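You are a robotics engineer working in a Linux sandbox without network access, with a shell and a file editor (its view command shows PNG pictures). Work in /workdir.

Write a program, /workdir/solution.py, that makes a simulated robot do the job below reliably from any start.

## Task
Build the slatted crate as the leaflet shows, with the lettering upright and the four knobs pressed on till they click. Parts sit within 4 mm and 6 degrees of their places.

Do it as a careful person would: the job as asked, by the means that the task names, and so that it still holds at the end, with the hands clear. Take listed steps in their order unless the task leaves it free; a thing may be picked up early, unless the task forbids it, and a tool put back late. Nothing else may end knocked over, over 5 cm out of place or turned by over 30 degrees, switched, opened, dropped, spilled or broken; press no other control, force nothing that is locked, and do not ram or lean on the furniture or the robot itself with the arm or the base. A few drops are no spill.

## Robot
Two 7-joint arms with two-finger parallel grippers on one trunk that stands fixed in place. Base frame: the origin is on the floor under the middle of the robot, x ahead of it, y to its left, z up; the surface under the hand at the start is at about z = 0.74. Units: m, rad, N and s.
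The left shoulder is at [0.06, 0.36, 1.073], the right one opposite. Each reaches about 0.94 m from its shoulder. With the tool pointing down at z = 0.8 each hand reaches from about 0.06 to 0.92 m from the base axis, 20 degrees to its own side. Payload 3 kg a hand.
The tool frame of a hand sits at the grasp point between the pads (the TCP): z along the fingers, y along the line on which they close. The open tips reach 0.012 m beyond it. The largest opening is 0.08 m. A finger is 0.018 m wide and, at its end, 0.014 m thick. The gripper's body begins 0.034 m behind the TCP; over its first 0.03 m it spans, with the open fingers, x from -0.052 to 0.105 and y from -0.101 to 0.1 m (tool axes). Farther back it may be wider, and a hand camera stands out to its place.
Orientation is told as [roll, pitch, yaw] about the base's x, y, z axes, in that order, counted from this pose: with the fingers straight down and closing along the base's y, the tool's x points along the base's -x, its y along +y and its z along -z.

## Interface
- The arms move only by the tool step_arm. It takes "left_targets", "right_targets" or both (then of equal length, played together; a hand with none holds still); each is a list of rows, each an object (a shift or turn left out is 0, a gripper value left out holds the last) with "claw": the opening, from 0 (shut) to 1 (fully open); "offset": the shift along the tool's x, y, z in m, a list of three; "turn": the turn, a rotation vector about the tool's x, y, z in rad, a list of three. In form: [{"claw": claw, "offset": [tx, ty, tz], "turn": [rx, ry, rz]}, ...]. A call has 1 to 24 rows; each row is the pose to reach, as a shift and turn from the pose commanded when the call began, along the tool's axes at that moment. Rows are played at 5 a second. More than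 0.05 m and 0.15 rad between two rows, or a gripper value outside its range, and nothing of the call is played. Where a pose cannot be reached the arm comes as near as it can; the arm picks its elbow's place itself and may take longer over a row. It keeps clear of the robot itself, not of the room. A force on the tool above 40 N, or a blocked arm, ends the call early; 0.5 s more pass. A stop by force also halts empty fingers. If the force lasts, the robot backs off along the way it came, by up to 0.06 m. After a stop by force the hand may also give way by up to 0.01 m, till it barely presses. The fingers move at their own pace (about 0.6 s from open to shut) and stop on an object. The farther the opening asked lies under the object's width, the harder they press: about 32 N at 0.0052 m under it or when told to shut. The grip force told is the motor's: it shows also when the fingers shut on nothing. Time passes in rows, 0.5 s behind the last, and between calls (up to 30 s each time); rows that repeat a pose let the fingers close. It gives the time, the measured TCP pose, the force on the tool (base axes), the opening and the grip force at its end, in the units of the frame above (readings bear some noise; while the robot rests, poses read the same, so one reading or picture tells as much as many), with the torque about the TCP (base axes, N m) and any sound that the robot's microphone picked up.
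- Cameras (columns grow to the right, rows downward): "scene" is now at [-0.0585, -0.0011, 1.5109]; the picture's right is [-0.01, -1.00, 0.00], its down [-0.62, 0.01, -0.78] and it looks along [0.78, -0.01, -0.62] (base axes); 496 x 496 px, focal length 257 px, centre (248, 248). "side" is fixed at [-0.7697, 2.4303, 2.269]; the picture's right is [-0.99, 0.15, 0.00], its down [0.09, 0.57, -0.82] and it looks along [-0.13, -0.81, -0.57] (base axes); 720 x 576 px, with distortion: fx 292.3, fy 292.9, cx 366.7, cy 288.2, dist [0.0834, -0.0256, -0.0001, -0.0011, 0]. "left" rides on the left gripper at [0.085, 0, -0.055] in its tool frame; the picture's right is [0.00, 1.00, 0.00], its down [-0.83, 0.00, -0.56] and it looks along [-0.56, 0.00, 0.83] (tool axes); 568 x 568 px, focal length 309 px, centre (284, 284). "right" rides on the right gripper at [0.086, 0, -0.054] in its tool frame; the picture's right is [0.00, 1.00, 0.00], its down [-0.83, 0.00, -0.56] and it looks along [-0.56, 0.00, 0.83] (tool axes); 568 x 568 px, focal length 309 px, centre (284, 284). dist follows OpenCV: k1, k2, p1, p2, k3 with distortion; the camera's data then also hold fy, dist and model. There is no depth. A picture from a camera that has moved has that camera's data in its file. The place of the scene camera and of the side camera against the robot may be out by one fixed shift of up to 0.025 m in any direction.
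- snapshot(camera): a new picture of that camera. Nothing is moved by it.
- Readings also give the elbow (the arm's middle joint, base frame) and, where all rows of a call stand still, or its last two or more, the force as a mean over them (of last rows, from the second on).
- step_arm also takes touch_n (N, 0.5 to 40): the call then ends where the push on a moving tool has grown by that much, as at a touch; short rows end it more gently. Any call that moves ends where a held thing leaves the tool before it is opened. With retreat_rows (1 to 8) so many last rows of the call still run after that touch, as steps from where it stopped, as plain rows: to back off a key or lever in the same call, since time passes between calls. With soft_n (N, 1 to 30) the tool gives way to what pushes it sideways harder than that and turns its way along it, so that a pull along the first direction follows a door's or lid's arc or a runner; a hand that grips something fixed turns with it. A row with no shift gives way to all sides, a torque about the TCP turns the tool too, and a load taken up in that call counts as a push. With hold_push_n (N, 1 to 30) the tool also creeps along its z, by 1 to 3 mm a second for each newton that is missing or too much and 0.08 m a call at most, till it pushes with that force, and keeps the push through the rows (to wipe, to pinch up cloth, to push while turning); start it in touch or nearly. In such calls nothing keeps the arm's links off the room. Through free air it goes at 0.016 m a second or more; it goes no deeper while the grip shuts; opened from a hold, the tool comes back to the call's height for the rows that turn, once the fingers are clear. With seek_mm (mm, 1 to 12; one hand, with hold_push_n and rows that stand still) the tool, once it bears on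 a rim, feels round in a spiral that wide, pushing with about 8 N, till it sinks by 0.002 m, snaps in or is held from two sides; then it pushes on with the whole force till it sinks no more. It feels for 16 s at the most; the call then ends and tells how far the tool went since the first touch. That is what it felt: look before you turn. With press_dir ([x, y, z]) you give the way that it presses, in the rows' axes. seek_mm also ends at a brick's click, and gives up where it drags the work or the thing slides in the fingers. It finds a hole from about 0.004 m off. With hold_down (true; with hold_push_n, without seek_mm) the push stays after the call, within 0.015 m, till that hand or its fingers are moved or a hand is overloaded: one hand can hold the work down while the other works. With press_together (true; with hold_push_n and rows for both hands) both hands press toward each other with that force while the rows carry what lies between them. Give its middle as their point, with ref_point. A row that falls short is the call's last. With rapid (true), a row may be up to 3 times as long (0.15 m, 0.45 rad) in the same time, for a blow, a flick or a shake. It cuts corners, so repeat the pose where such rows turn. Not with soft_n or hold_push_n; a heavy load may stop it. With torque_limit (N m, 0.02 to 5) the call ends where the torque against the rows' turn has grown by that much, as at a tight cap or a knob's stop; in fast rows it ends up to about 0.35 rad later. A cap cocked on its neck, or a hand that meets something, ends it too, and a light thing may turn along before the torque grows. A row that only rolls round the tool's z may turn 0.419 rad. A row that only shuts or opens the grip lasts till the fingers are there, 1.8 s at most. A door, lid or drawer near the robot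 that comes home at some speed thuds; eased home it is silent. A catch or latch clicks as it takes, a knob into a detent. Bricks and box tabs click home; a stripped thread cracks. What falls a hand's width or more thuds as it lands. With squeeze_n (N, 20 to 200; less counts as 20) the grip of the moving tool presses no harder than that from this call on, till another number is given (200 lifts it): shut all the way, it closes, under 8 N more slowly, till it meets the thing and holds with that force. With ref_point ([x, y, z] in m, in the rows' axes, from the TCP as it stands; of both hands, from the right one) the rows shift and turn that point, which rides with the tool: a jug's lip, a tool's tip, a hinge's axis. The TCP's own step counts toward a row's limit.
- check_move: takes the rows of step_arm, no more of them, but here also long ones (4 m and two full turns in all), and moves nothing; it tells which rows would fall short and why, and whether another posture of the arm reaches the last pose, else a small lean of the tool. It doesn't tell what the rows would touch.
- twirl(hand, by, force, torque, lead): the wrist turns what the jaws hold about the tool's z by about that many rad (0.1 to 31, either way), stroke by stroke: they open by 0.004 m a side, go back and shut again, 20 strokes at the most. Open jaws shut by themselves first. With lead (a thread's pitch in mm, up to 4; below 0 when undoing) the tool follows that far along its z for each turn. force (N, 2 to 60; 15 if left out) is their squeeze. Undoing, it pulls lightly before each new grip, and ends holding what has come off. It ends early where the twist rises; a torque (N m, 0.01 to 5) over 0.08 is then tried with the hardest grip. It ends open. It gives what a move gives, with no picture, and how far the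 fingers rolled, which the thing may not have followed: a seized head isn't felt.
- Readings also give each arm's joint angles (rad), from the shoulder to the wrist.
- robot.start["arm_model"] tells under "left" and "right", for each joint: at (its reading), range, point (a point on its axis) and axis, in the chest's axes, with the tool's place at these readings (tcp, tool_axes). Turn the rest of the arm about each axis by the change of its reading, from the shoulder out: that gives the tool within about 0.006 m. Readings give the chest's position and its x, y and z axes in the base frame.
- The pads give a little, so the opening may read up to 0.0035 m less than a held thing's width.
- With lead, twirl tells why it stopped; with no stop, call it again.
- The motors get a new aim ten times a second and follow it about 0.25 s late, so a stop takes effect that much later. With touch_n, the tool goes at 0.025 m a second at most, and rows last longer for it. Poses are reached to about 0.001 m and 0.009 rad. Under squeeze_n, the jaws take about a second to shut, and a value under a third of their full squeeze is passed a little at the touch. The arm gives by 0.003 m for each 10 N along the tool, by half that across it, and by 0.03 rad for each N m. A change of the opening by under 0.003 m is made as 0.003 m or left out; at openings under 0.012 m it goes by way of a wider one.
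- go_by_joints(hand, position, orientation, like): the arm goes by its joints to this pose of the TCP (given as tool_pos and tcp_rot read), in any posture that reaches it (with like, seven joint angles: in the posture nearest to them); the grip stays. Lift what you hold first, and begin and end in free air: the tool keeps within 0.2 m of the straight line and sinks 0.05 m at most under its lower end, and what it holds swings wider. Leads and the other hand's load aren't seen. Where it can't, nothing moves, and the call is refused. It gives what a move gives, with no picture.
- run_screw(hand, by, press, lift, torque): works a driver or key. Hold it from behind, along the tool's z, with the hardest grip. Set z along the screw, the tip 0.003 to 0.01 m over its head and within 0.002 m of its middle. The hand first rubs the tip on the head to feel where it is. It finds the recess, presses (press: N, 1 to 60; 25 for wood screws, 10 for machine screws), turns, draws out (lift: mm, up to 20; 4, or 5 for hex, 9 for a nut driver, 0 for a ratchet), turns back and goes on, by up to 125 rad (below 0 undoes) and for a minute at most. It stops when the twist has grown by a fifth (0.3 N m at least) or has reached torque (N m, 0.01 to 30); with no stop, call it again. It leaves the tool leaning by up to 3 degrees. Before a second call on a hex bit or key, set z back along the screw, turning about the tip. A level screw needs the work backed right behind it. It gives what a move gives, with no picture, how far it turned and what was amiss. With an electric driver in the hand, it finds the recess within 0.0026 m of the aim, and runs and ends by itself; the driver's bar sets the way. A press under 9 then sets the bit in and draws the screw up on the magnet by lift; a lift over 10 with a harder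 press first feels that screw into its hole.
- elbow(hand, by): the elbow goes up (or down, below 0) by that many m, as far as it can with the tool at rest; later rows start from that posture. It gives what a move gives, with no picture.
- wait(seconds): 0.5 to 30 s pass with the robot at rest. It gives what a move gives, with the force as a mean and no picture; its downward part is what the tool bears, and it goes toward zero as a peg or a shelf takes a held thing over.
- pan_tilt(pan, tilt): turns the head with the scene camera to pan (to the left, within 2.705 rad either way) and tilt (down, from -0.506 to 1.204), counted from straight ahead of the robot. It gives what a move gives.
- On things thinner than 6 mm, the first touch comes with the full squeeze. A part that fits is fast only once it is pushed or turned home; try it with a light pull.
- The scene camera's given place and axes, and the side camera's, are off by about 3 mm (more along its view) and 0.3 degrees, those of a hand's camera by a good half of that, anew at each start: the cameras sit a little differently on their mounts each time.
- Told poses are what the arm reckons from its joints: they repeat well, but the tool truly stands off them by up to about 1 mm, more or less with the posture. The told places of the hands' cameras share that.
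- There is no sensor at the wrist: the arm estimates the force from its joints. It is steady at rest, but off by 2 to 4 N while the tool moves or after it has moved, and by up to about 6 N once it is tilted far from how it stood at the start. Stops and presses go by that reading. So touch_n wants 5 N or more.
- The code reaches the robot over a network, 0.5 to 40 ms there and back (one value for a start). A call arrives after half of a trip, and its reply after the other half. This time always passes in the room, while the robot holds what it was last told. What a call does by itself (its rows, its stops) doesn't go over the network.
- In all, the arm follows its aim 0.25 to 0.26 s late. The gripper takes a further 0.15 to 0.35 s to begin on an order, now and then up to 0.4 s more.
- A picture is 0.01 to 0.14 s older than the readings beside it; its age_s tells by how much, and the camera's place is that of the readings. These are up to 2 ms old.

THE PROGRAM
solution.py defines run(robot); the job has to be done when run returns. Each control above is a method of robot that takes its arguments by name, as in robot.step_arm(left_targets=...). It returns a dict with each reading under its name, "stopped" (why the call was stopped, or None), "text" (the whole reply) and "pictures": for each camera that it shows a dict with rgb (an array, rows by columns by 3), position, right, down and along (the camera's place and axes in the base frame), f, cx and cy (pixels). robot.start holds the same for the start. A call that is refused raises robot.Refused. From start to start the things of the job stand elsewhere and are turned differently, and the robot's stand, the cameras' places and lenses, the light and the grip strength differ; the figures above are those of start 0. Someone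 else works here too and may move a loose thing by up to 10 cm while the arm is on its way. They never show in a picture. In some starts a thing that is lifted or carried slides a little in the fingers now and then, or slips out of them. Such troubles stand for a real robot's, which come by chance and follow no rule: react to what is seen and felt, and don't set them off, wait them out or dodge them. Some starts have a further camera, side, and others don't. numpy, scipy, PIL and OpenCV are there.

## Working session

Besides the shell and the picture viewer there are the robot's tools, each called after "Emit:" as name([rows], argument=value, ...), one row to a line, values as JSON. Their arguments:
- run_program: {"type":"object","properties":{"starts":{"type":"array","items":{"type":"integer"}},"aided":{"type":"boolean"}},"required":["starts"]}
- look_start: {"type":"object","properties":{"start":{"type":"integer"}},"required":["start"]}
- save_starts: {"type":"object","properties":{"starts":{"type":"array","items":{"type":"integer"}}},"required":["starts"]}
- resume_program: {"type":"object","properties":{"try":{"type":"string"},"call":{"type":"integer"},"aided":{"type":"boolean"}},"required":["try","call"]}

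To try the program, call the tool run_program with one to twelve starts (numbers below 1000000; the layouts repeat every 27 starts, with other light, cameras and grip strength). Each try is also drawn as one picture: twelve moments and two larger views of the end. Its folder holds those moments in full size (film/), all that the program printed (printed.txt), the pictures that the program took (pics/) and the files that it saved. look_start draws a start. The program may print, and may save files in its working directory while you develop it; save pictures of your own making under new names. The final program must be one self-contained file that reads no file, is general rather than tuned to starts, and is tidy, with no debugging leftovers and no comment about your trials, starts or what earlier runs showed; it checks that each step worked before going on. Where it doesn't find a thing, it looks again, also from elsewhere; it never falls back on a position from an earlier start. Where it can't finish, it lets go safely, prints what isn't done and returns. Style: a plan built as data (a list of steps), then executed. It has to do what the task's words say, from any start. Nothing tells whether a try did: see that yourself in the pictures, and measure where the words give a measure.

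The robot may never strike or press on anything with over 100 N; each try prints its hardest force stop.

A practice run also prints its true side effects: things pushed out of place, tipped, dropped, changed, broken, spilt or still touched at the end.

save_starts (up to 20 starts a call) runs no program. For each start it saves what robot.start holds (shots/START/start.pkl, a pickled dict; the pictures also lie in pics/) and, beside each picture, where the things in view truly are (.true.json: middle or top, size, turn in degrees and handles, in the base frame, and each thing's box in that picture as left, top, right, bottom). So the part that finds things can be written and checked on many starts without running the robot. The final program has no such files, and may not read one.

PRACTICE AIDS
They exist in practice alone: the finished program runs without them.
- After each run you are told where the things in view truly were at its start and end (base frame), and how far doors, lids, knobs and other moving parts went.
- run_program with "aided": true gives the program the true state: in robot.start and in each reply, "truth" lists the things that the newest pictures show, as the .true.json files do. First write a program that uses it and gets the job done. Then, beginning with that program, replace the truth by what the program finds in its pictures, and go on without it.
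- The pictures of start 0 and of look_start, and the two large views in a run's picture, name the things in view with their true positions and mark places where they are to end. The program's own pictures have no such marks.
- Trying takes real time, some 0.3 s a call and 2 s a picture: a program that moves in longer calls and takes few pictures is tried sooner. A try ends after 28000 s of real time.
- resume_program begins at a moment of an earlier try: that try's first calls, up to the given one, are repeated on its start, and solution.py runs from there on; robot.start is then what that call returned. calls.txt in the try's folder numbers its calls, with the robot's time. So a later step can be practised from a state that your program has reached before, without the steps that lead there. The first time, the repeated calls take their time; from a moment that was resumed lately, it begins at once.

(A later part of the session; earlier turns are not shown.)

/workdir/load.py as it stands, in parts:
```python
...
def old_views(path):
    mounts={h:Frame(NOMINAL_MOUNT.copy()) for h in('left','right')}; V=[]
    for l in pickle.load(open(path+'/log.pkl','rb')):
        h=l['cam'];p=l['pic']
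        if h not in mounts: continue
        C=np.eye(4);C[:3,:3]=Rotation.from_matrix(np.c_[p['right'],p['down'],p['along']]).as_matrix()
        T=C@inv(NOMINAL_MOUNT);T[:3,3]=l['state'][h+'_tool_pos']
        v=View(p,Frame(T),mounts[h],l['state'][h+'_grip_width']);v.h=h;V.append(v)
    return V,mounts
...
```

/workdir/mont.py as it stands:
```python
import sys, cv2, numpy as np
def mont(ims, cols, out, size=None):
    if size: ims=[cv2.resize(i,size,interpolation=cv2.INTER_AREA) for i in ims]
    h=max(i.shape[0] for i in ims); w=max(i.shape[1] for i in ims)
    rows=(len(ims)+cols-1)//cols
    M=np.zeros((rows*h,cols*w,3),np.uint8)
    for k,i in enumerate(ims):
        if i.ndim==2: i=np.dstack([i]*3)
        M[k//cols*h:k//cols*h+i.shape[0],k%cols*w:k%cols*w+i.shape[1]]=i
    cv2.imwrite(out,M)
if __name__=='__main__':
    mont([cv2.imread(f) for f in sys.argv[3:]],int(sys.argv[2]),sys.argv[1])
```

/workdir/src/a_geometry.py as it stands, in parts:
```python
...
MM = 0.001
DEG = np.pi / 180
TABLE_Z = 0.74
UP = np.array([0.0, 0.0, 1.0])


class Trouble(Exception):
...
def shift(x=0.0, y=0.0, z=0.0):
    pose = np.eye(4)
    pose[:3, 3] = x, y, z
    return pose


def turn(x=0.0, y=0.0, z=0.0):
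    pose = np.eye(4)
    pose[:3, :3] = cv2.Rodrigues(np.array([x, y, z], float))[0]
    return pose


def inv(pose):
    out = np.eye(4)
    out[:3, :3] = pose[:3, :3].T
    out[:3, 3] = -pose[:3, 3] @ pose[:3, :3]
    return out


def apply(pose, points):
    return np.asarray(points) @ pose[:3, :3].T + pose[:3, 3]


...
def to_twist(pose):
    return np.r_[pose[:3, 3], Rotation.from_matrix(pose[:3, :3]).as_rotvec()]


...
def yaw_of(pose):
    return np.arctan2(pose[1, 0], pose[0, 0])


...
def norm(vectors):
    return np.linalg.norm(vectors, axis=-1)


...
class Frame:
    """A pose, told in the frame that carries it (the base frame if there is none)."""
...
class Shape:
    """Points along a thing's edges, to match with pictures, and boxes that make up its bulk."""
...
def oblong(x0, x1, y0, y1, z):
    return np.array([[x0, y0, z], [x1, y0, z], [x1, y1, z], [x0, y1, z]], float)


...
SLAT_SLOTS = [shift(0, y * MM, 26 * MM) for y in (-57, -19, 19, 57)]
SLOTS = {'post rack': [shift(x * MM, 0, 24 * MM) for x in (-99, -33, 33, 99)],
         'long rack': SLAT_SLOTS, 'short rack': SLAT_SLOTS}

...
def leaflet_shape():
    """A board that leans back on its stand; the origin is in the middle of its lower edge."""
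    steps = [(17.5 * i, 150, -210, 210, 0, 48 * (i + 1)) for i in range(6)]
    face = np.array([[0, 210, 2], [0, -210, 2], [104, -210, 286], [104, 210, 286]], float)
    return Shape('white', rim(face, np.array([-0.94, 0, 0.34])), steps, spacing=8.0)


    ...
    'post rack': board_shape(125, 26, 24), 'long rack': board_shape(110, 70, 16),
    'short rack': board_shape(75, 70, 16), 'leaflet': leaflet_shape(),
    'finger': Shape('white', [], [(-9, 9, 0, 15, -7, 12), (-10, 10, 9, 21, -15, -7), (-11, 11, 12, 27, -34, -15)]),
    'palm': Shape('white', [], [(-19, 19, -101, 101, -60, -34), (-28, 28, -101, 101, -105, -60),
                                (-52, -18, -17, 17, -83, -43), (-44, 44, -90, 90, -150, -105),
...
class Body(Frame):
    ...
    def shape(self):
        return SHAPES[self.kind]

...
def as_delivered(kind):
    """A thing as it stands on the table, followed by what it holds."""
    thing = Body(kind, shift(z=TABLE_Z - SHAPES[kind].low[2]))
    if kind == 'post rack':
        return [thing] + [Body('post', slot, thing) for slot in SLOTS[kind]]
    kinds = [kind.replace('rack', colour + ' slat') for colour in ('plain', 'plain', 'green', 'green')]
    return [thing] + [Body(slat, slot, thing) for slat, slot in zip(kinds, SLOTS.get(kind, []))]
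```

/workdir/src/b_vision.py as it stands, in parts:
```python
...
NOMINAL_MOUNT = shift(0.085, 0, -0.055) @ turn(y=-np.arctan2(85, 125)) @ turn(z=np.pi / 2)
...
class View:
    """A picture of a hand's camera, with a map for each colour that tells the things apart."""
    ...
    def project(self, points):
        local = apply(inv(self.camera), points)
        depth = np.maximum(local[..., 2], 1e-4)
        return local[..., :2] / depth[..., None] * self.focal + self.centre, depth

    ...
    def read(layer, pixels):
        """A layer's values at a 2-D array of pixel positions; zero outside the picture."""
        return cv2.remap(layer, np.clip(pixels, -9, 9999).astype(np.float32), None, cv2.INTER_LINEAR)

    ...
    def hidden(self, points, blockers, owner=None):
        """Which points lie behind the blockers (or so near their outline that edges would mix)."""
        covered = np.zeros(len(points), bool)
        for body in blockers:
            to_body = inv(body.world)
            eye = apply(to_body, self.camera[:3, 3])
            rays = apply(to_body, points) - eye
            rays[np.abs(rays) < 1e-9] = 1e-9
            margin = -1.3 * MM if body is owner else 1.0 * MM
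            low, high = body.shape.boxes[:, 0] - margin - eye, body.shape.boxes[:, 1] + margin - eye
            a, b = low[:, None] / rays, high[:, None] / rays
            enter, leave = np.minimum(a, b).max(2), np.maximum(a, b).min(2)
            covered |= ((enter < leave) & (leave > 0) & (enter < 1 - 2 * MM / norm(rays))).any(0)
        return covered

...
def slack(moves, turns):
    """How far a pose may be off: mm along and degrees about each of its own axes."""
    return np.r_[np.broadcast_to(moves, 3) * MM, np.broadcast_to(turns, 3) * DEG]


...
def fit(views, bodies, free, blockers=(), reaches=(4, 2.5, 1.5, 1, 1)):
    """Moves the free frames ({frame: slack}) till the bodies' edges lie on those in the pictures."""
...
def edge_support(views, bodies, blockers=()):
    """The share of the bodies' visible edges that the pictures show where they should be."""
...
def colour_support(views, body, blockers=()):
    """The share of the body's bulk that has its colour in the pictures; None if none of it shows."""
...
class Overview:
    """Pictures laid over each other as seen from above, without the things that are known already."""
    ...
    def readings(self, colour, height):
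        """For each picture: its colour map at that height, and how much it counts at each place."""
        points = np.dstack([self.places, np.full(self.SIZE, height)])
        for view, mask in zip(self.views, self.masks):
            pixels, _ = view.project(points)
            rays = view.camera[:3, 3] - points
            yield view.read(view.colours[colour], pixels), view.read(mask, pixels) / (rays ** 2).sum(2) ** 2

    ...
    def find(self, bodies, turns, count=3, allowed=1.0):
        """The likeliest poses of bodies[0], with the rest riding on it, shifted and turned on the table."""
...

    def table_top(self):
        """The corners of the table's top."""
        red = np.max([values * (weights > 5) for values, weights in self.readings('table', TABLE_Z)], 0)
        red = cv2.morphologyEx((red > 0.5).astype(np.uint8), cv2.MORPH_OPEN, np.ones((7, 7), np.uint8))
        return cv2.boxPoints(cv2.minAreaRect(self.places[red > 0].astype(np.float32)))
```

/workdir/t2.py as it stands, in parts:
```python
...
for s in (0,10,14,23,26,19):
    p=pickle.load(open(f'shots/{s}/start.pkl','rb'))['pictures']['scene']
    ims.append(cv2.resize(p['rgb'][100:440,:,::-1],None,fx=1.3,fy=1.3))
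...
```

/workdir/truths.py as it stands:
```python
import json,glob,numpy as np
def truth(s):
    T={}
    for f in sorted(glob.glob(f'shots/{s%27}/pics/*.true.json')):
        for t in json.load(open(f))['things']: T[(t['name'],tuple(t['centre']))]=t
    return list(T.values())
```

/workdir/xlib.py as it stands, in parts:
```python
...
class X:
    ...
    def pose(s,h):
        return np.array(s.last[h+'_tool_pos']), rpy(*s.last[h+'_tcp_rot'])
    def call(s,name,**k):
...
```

View /workdir/tmp/a.png

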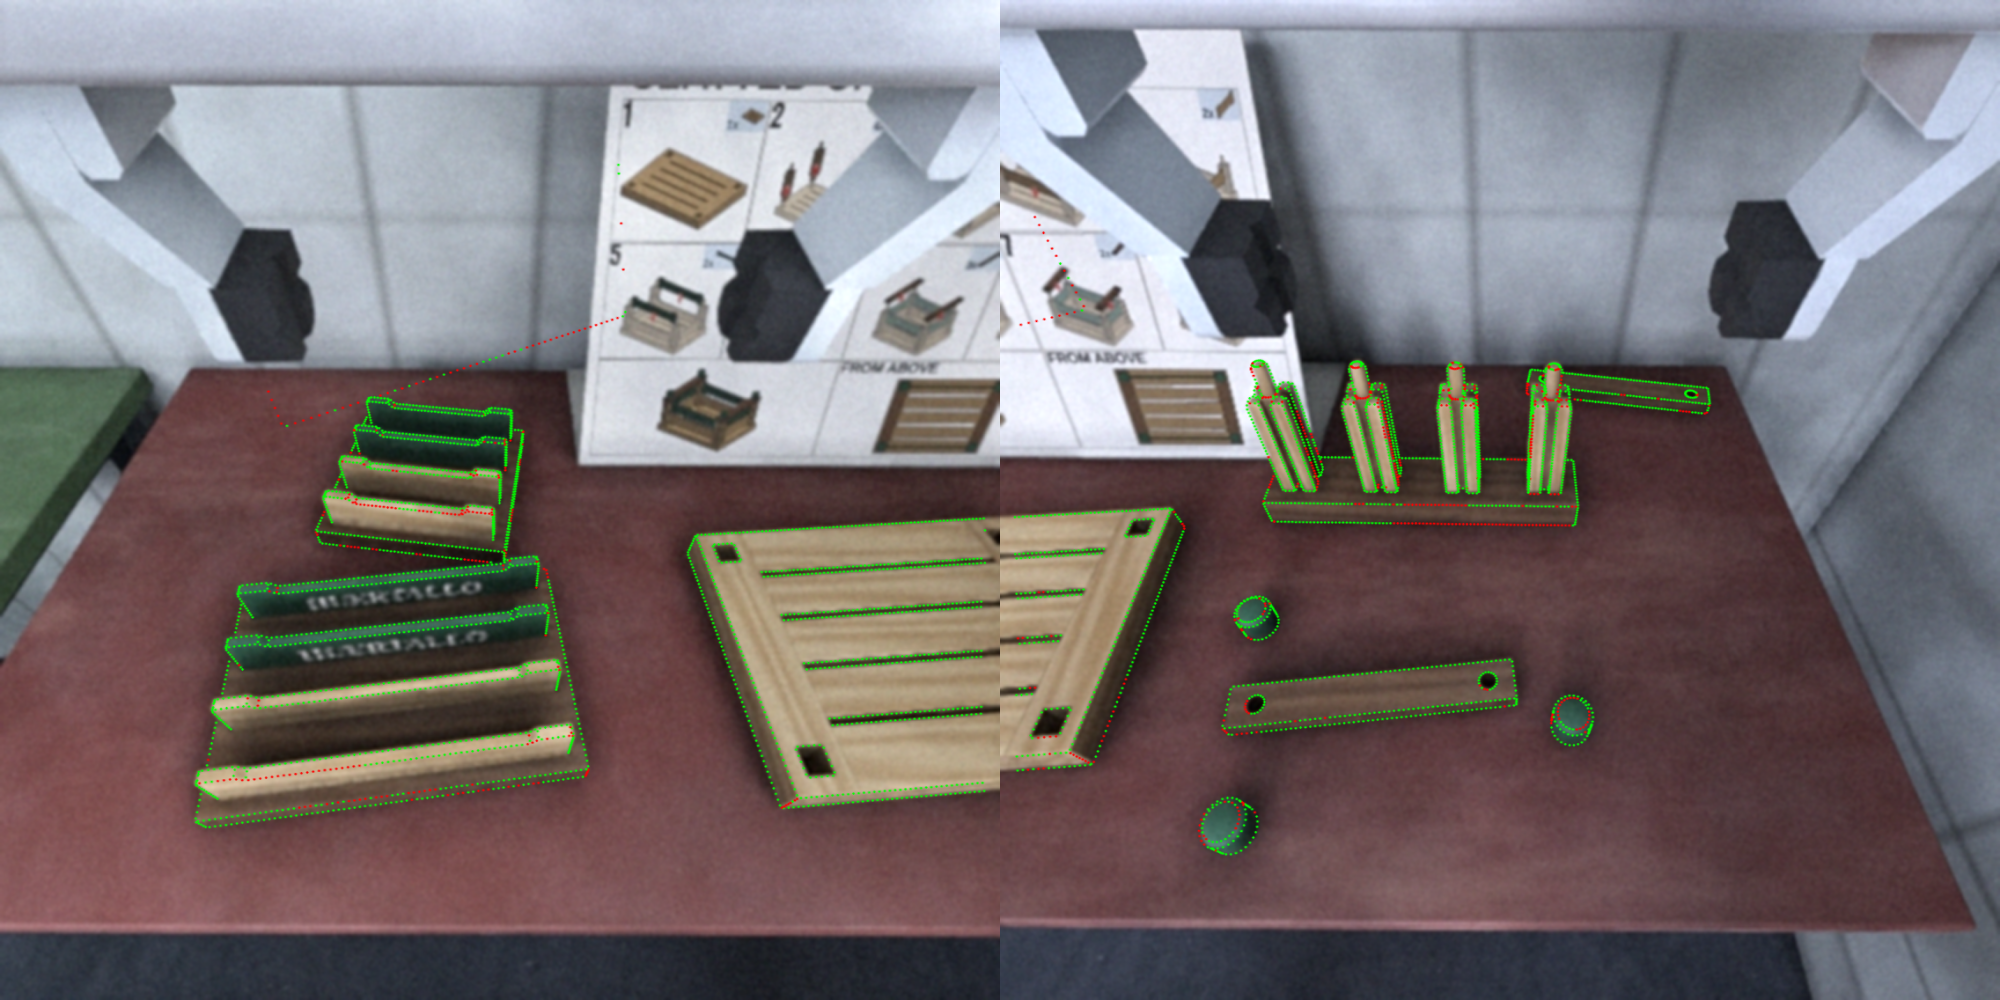

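```bash
cd /workdir && python - <<'E'
s=open('src/a_geometry.py').read()
s=s.replace("steps = [(17.5 * i, 150, -210, 210, 0, 48 * (i + 1)) for i in range(6)]","steps = [(8.75 * i + 4, 150, -210, 210, 24 * i, 24 * (i + 1)) for i in range(12)]")
s=s.replace("""'leaflet': leaflet_shape(),
""","""'leaflet': leaflet_shape(),
    'leaflet edge': Shape('white', [], [(0, 30, -210, 210, -1, 3)], spacing=8.0),
""")
open('src/a_geometry.py','w').write(s)
s=open('src/b_vision.py').read()
a=s.index('    def table_top')
s=s[:a]+'''    def table(self):
        red = np.max([values * (weights > 1) for values, weights in self.readings('table', TABLE_Z)], 0)
        red = cv2.morphologyEx((red > 0.5).astype(np.uint8), cv2.MORPH_OPEN, np.ones((9, 9), np.uint8))
        centre, size, angle = cv2.minAreaRect(self.places[red > 0].astype(np.float32))
        across = (angle + 90 * (size[0] > size[1]) + 90) % 180 - 90
        return Table(shift(*centre, TABLE_Z) @ turn(z=across * DEG), np.sort(size) / 2)


class Table(namedtuple('Table', 'pose half')):
    """The table's top; its x axis points to the wall behind it."""

    def inset(self, points):
        """How far the points lie inside the table's edge."""
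        local = (points[..., :2] - self.pose[:2, 3]) @ self.pose[:2, :2]
        return (self.half - np.abs(local)).min(-1)
'''
open('src/b_vision.py','w').write(s)
E
cat > src/c_scene.py <<'E'


# ---------------------------------------------------------------- what is known of the scene

ON_TABLE = slack((10, 10, 0.3), (0.1, 0.1, 5))
FIXTURES = ('floor', 'leaflet', 'post rack', 'long rack', 'short rack')
LOOSE = ('bar',) * 2 + ('knob',) * 4


class Relief:
    """The height of whatever stands at each place; behind and beside the table stand walls."""

    CELL = 1.5 * MM
    ORIGIN = np.array([0.36, -0.96])
    SIZE = (540, 1280)

    def __init__(self, bodies, table):
        self.heights = np.full(self.SIZE, 2.0 if table else TABLE_Z, np.float32)
        self.widened = {}
        if table:
            back, side = table.half + (0.02, 0.13)
            self.paint(apply(table.pose, oblong(-1, back, -side, side, 0)))
        boxes = [apply(body.world, list(itertools.product(*box.T))) for body in bodies for box in body.shape.boxes]
        for corners in sorted(boxes, key=lambda corners: corners[:, 2].max()):
            self.paint(corners)

    def cells(self, points):
        return np.round((points[..., :2] - self.ORIGIN) / self.CELL).astype(np.int32)

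    def paint(self, corners):
        outline = cv2.convexHull(self.cells(corners)[:, ::-1].copy())
        cv2.fillConvexPoly(self.heights, outline, float(corners[:, 2].max()))

    def gap(self, points, margin):
        """The least height of the points over anything that stands within margin of them."""
        size = 2 * round(margin / self.CELL) + 1
        if size not in self.widened:
            self.widened[size] = cv2.dilate(self.heights, cv2.getStructuringElement(cv2.MORPH_ELLIPSE, (size, size)))
        cells = np.clip(self.cells(points), 0, np.array(self.SIZE) - 1)
        return (points[..., 2] - self.widened[size][cells[..., 0], cells[..., 1]]).min(-1)


class Scene:
    def __init__(self):
        self.bodies, self.table = [], None

    def all(self, kind):
        return [body for body in self.bodies if body.kind == kind]

    def group(self, root):
        """A thing and the parts that sit in it."""
        return [root] + [body for body in self.bodies if body.parent is root]

    def others(self, bodies):
        return [body for body in self.bodies if body not in bodies]

    def relief(self, without=(), extra=()):
        return Relief(self.others(without) + list(extra), self.table)

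    def likeness(self, views, group, blockers=()):
        """How well edges and colours bear out that these bodies are where they are thought to be."""
        blockers = [*self.others(group), *group, *blockers]
        colours = [colour_support(views, body, blockers) for body in group]
        colours = [share for share in colours if share is not None]
        return edge_support(views, group, blockers) * np.mean(colours or [0])

    def settle(self, views, group, poses):
        """Fits a group on the table from each of these poses and keeps the best; gives its likeness."""
        root, results = group[0], []
        for root.pose in poses:
            fit(views, group, {root: ON_TABLE}, self.others(group))
            results.append((self.likeness(views, group), root.pose))
        likeness, root.pose = max(results, key=lambda result: result[0])
        return likeness

    def locate(self, views, group):
        """Looks all over the table for a thing that stands upright. Tells whether it is found."""
        root, before = group[0], group[0].pose
        overview = Overview(views, self.others(group))
        on_table = self.table.inset(overview.places)
        if root.kind == 'leaflet':
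            score, root.pose = overview.find(as_delivered('leaflet edge'), np.arange(-30, 31, 2) * DEG, 1,
                                             on_table > 0.06)[0]
            fit(views, group, {root: ON_TABLE * 2}, self.bodies, reaches=(10, 6, 3, 2, 1))
            return score > 0.2
        turns = [0] if root.kind == 'knob' else np.arange(0, 360 if len(group) > 1 else 180, 3) * DEG
        found = overview.find(group, turns, 2, on_table > 0)
        if self.settle(views, group, [pose for _, pose in found]) > 0.25:
            if self.settle(views, group, [root.pose @ shift(*step) for step in NUDGES * 3 * MM]) > 0.35:
                return True
        root.pose = before
        return False

    def discover(self, views, kind):
        """Adds a thing of that kind that is not known yet, if the pictures show one."""
        group = as_delivered(kind)
        found = self.locate(views, group)
        self.bodies += group * found
        return found

    def calibrate(self, views):
        """Fits everything at once, which also tells how the cameras sit on the hands."""
        things = self.others(self.all('leaflet'))
        free = {body: ON_TABLE for body in things if body.parent is None}
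        free.update({view.mount: slack(2, 0.2) for view in views})
        fit(views, things, free, self.bodies, reaches=(6, 4, 3, 2, 1.5))
        free.update({view.tool: slack(0.4, 0.05) for view in views})
        fit(views, things, free, self.bodies, reaches=(1.5, 1, 1))
E
python - <<'E'
s=open('/workdir/src/a_geometry.py').read()
s=s.replace("UP = np.array([0.0, 0.0, 1.0])\n","UP = np.array([0.0, 0.0, 1.0])\nNUDGES = np.array([[0, 0], [1, 0], [-1, 0], [0, 1], [0, -1]])\n")
open('/workdir/src/a_geometry.py','w').write(s)
E
cat > t1.py <<'E'
from load import *
for s in map(int,sys.argv[1:]):
    t=time.time();V,M=old_views(f'runs/010_start{s}');S=Scene();S.table=Overview(V).table()
    for kind in FIXTURES+LOOSE:
        if not S.discover(V,kind): print('missing',kind)
        if kind=='floor': S.calibrate(V)
    S.calibrate(V);B=S.bodies
    L=inv(S.table.pose)@S.all('leaflet')[0].pose
    print(s,'t',round(time.time()-t),'table',S.table.pose[:2,3]*1e3,S.table.half*1e3,round(yaw_of(S.table.pose)/DEG,1),'leaf',L[:2,3]*1e3,round(yaw_of(L)/DEG,1),'%.2f'%edge_support(V,S.all('leaflet'),B))
    log=pickle.load(open(f'runs/010_start{s}/log.pkl','rb'))
    for i in(0,4):
        v=V[i];m=v.mount;T=np.eye(4);T[:3,:3]=Rotation.from_euler('xyz',log[i]['state'][v.h+'_tcp_rot']).as_matrix()@np.diag([-1,1,-1]);T[:3,3]=log[i]['state'][v.h+'_tool_pos']
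        p=log[i]['pic'];C=np.eye(4);C[:3,:3]=np.c_[p['right'],p['down'],p['along']];C[:3,3]=p['position'];K=inv(T)@C
        print('   fit',np.r_[(m.pose-NOMINAL_MOUNT)[:3,3]*1e3,to_twist(inv(NOMINAL_MOUNT)@m.pose)[3:]/DEG],'told',np.r_[(K-NOMINAL_MOUNT)[:3,3]*1e3,to_twist(inv(NOMINAL_MOUNT)@K)[3:]/DEG])
    e=[]
    for tt in truth(s):
        c=[b for b in B if b.kind in tt['name'] and (b.kind=='knob')==('knob' in tt['name'])]
        b=min(c,key=lambda b:norm(b.middle-tt['centre'])); e.append('%.1f/%.2f'%(norm(b.middle-tt['centre'])*1e3,S.likeness(V,[b])))
    print('  ',*e)
E
python t1.py 6 8 19 22 23 24
```

```text
Traceback (most recent call last):
  File "/workdir/t1.py", line 5, in <module>
    if not S.discover(V,kind): print('missing',kind)
           ~~~~~~~~~~^^^^^^^^
  File "/workdir/tmp/sol.py", line 650, in discover
    self.bodies += group * found
                   ~~~~~~^~~~~~~
TypeError: can't multiply sequence by non-int of type 'numpy.bool'
```

```bash
cd /workdir && python - <<'E'
s=open('/workdir/src/c_scene.py').read()
s=s.replace("""        self.bodies += group * found
""","""        if found:
            self.bodies += group
""")
open('/workdir/src/c_scene.py','w').write(s)
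E
python t1.py 6 8 19 22 23 24
```

```text
6 t 31 table [747.  51.] [243. 627.] 0.0 leaf [91.14  4.7 ] 1.2 0.92
   fit [ 1.71 -0.59  2.04 -0.    0.04 -0.16] told [-0.33 -0.6   0.86  0.05 -0.08 -0.05]
   fit [-0.2   0.57  0.88 -0.11 -0.05 -0.15] told [-0.1   0.2  -0.49 -0.03 -0.02 -0.01]
   0.8/0.97 1.0/0.83 0.8/0.86 0.4/0.82 0.6/0.81 1.0/0.84 1.1/0.93 1.0/0.79 1.0/0.75 0.7/0.78 1.3/0.80 1.0/0.78 0.7/0.81 0.2/0.74 0.3/0.82 0.7/0.77
8 t 30 table [748.5  52.5] [244.5 625.5] 0.0 leaf [ 79.32 -28.08] 4.9 0.95
   fit [ 0.47 -1.94  1.84 -0.01  0.13 -0.1 ] told [ 0.03 -0.73  0.6  -0.01  0.05 -0.02]
   fit [ 0.72  0.67 -1.71  0.12  0.08 -0.25] told [-0.23  0.11 -0.86 -0.    0.01  0.08]
   0.9/0.96 65.6/0.77 0.7/0.77 0.8/0.81 1.0/0.77 0.7/0.90 0.7/0.91 0.5/0.64 0.4/0.64 0.2/0.85 0.9/0.89 1.1/0.72 1.0/0.83 1.3/0.72 1.0/0.76 0.7/0.57
19 t 30 table [745.5  96. ] [241.5 624. ] 0.0 leaf [96.11  3.36] -0.1 0.97
   fit [ 0.89  0.79 -2.48  0.09  0.11 -0.08] told [ 0.   -0.43  0.72 -0.   -0.06 -0.05]
   fit [ 0.41 -0.4  -1.26  0.07 -0.01  0.05] told [-0.27  0.36 -0.91  0.07 -0.06 -0.12]
   0.9/0.98 1.0/0.91 1.0/0.88 1.1/0.84 1.3/0.86 0.7/0.94 0.7/0.95 1.2/0.89 1.1/0.90 0.5/0.75 1.3/0.92 1.0/0.83 0.8/0.89 1.7/0.83 1.1/0.83 0.9/0.77
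22 t 31 table [795.  99.] [246. 627.] 0.0 leaf [ 95.87 -51.52] 0.1 0.91
   fit [-0.52  1.31  0.08  0.04 -0.03 -0.02] told [-0.25 -0.49  0.74  0.03 -0.01 -0.06]
   fit [-2.7   2.05  0.87  0.08 -0.14  0.07] told [-0.1   0.32 -0.49  0.04  0.05 -0.04]
   0.8/0.96 0.9/0.86 0.9/0.81 0.9/0.84 1.0/0.85 1.0/0.91 1.0/0.90 0.9/0.81 0.7/0.75 0.8/0.82 1.1/0.73 0.9/0.74 0.8/0.77 0.6/0.89 0.7/0.80 0.7/0.83
23 t 29 table [747. 150.] [246. 633.] 0.0 leaf [ 93.19 -39.99] 0.4 0.66
   fit [-0.47  1.03  3.36  0.07  0.06 -0.09] told [ 0.03 -0.58  0.83 -0.02 -0.1   0.03]
   fit [-1.46  0.29  0.15 -0.01  0.08 -0.41] told [-0.08 -0.33 -0.47  0.1  -0.02  0.04]
   0.9/0.99 0.4/0.84 0.4/0.79 0.5/0.77 0.5/0.87 1.6/0.91 1.7/0.92 1.1/0.71 1.2/0.73 1.6/0.65 0.8/0.89 0.9/0.80 1.1/0.74 0.4/0.84 0.2/0.80 0.9/0.76
24 t 29 table [747.  48.] [243. 621.] 0.0 leaf [94.62  1.69] -0.1 0.95
   fit [-0.93  2.55 -3.28  0.1   0.09 -0.1 ] told [-0.03 -0.63  0.75  0.09  0.02 -0.03]
   fit [ 1.15  0.32  1.06  0.08  0.   -0.23] told [-0.41  0.29 -0.64  0.04 -0.07 -0.03]
   0.8/0.98 0.4/0.74 0.4/0.77 0.4/0.81 0.5/0.84 0.8/0.87 0.7/0.95 0.9/0.76 0.6/0.77 0.9/0.81 0.9/0.92 1.0/0.82 0.8/0.81 0.7/0.80 0.4/0.81 0.9/0.59
```

```bash
cd /workdir && python - <<'E'
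s=open('/workdir/src/c_scene.py').read()
s=s.replace("""        colours = [share for share in colours if share is not None]
        return edge_support(views, group, blockers) * np.mean(colours or [0])""","""        colours = [share for share in colours if share is not None] or [0]
        return edge_support(views, group, blockers) * (np.mean(colours) + min(colours)) / 2""")
s=s.replace("overview.find(group, turns, 2, on_table > 0)","overview.find(group, turns, 5 if len(group) > 1 else 2, on_table > 0)")
open('/workdir/src/c_scene.py','w').write(s)
s=open('/workdir/src/b_vision.py').read()
s=s.replace("""        covered = np.zeros(len(points), bool)
        for body in blockers:
""","""        covered = np.zeros(len(points), bool)
        if len(points) == 0 or len(blockers) == 0:
            return covered
        pixels, depth = self.project(points)
        corners, corner_depth = self.project(np.array([apply(body.world, body.shape.corners) for body in blockers]))
        overlap = (corners.min(1) < pixels.max(0) + 4) & (corners.max(1) > pixels.min(0) - 4)
        for body in itertools.compress(blockers, overlap.all(1) & (corner_depth.min(1) < depth.max())):
""")
open('/workdir/src/b_vision.py','w').write(s)
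E
python t1.py 8 | grep -v told
cat > lay.py <<'E'
# approximate full layouts (truth + what the start pictures show), for offline planning tests
from load import *
out={}
for s in range(27):
    st=pickle.load(open(f'shots/{s}/start.pkl','rb'));V=[]
    for c in('scene','left','right'):
        p=st['pictures'][c];C=np.eye(4);C[:3,:3]=Rotation.from_matrix(np.c_[p['right'],p['down'],p['along']]).as_matrix();C[:3,3]=p['position']
        m=NOMINAL_MOUNT if c!='scene' else shift(z=1)
        V.append(View(p,Frame(C@inv(m)),Frame(m),0.08))
    S=Scene();S.table=Overview(V[1:]).table();S.table=Table(S.table.pose,np.array([0.245,0.625]));T=truth(s)
    def g(n): return np.array([t['centre'] for t in T if n in t['name']])
    def add(kind,c,yaw):
        k=as_delivered(kind);k[0].pose=shift(*c[:2])@turn(z=yaw)@k[0].pose;S.bodies+=k
    for t in T:
        for kind in('floor','bar','knob'):
            if kind in t['name']: add(kind,t['centre'],t['yaw']*DEG)
    P=g('corner post');d=P[P[:,1].argmax()]-P[P[:,1].argmin()];add('post rack',P.mean(0),np.arctan2(d[1],d[0]))
    for L in('long','short'):
        a,b=g(L+' plain').mean(0),g(L+' green').mean(0);d=b-a;add(L+' rack',(a+b)/2,np.arctan2(d[1],d[0])-np.pi/2)
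    S.discover(V,'leaflet')
    for i in range(3):
        O=Overview(V,S.bodies);k=as_delivered('knob');sc,k[0].pose=O.find(k,[0],1,S.table.inset(O.places)>0.01)[0]
        if sc>0.3 and k[0].pose[1,3]<0.25: S.bodies+=k
    L=inv(S.table.pose)@S.all('leaflet')[0].pose
    print(s,len(T),(S.table.pose[:2,3]*1e3).round(),round(yaw_of(S.table.pose)/DEG),'leaf',(L[:2,3]*1e3).round(),round(yaw_of(L)/DEG),'knobs',len(S.all('knob')),end=' | ')
    out[s]=(S.table.pose,[(b.kind,b.pose) for b in S.bodies if b.parent is None])
pickle.dump(out,open('tmp/layouts.pkl','wb'))
E
python lay.py
```

```text
8 t 24 table [748.5  52.5] [244.5 625.5] 0.0 leaf [ 79.32 -28.08] 4.9 0.95
   0.9/0.97 0.6/0.81 0.7/0.81 0.9/0.81 1.0/0.78 0.7/0.90 0.7/0.91 0.5/0.64 0.4/0.64 0.2/0.84 0.9/0.90 1.1/0.72 1.0/0.83 1.3/0.72 1.0/0.75 0.6/0.57
0 16 [740.  53.] -1 leaf [116.  -3.] 5 knobs 4 | 1 16 [746. 149.] 0 leaf [100.  -8.] 0 knobs 4 | Traceback (most recent call last):
  File "/workdir/lay.py", line 24, in <module>
    L=inv(S.table.pose)@S.all('leaflet')[0].pose
                        ~~~~~~~~~~~~~~~~^^^
IndexError: list index out of range
```

```bash
cd /workdir && sed -i 's/^    S=Scene();S.table=Overview(V\[1:\])/    V[0].clear*=20\n    S=Scene();S.table=Overview(V)/' lay.py && python lay.py
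```

```text
0 16 [745.  73.] 0 leaf [110. -25.] 5 knobs 4 | 1 16 [756. 151.] 0 leaf [ 90. -10.] 0 knobs 4 | 2 16 [746. 119.] 1 leaf [106. -11.] 3 knobs 3 | 3 16 [738. 111.] 0 leaf [103. -12.] 0 knobs 4 | 4 16 [738.  49.] 0 leaf [106.   2.] 0 knobs 4 | 5 16 [750.  59.] 1 leaf [ 87. -13.] 1 knobs 4 | 6 16 [744.  49.] 0 leaf [95.  6.] 1 knobs 4 | 7 16 [749.  41.] 1 leaf [87.  5.] -4 knobs 3 | 8 16 [747.  54.] 0 leaf [ 82. -29.] 4 knobs 4 | 9 16 [735.  49.] 0 leaf [103. -28.] 1 knobs 3 | 10 16 [784.   3.] 1 leaf [107.  -7.] -1 knobs 2 | 11 16 [741.  62.] 0 leaf [ 97. -12.] 0 knobs 4 | 12 16 [747.  -3.] 0 leaf [ 82. -25.] 4 knobs 4 | 13 16 [748.  63.] 1 leaf [ 88. -17.] 1 knobs 4 | 14 16 [779.  -3.] 0 leaf [111.   3.] 4 knobs 4 | 15 16 [750.  65.] 0 leaf [ 93. -11.] 1 knobs 4 | 16 16 [733.  -4.] 0 leaf [109.  -2.] -1 knobs 4 | 17 16 [753.  60.] 0 leaf [ 88. -11.] -1 knobs 4 | 18 16 [729.  53.] 0 leaf [111.  -1.] 0 knobs 2 | 19 16 [753.  97.] 0 leaf [109. -67.] 7 knobs 2 | 20 16 [759.  65.] 0 leaf [ 88. -16.] -1 knobs 4 | 21 16 [729.  61.] 0 leaf [111.   1.] 1 knobs 3 | 22 16 [785.  94.] 1 leaf [103. -49.] -1 knobs 4 | 23 16 [748. 160.] 0 leaf [95. -3.] 0 knobs 4 | 24 16 [735.  61.] 0 leaf [101. -15.] 0 knobs 4 | 25 16 [735.  50.] 0 leaf [105.  -2.] -1 knobs 4 | 26 16 [753.  -2.] 0 leaf [102. -21.] 5 knobs 4 | 
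```

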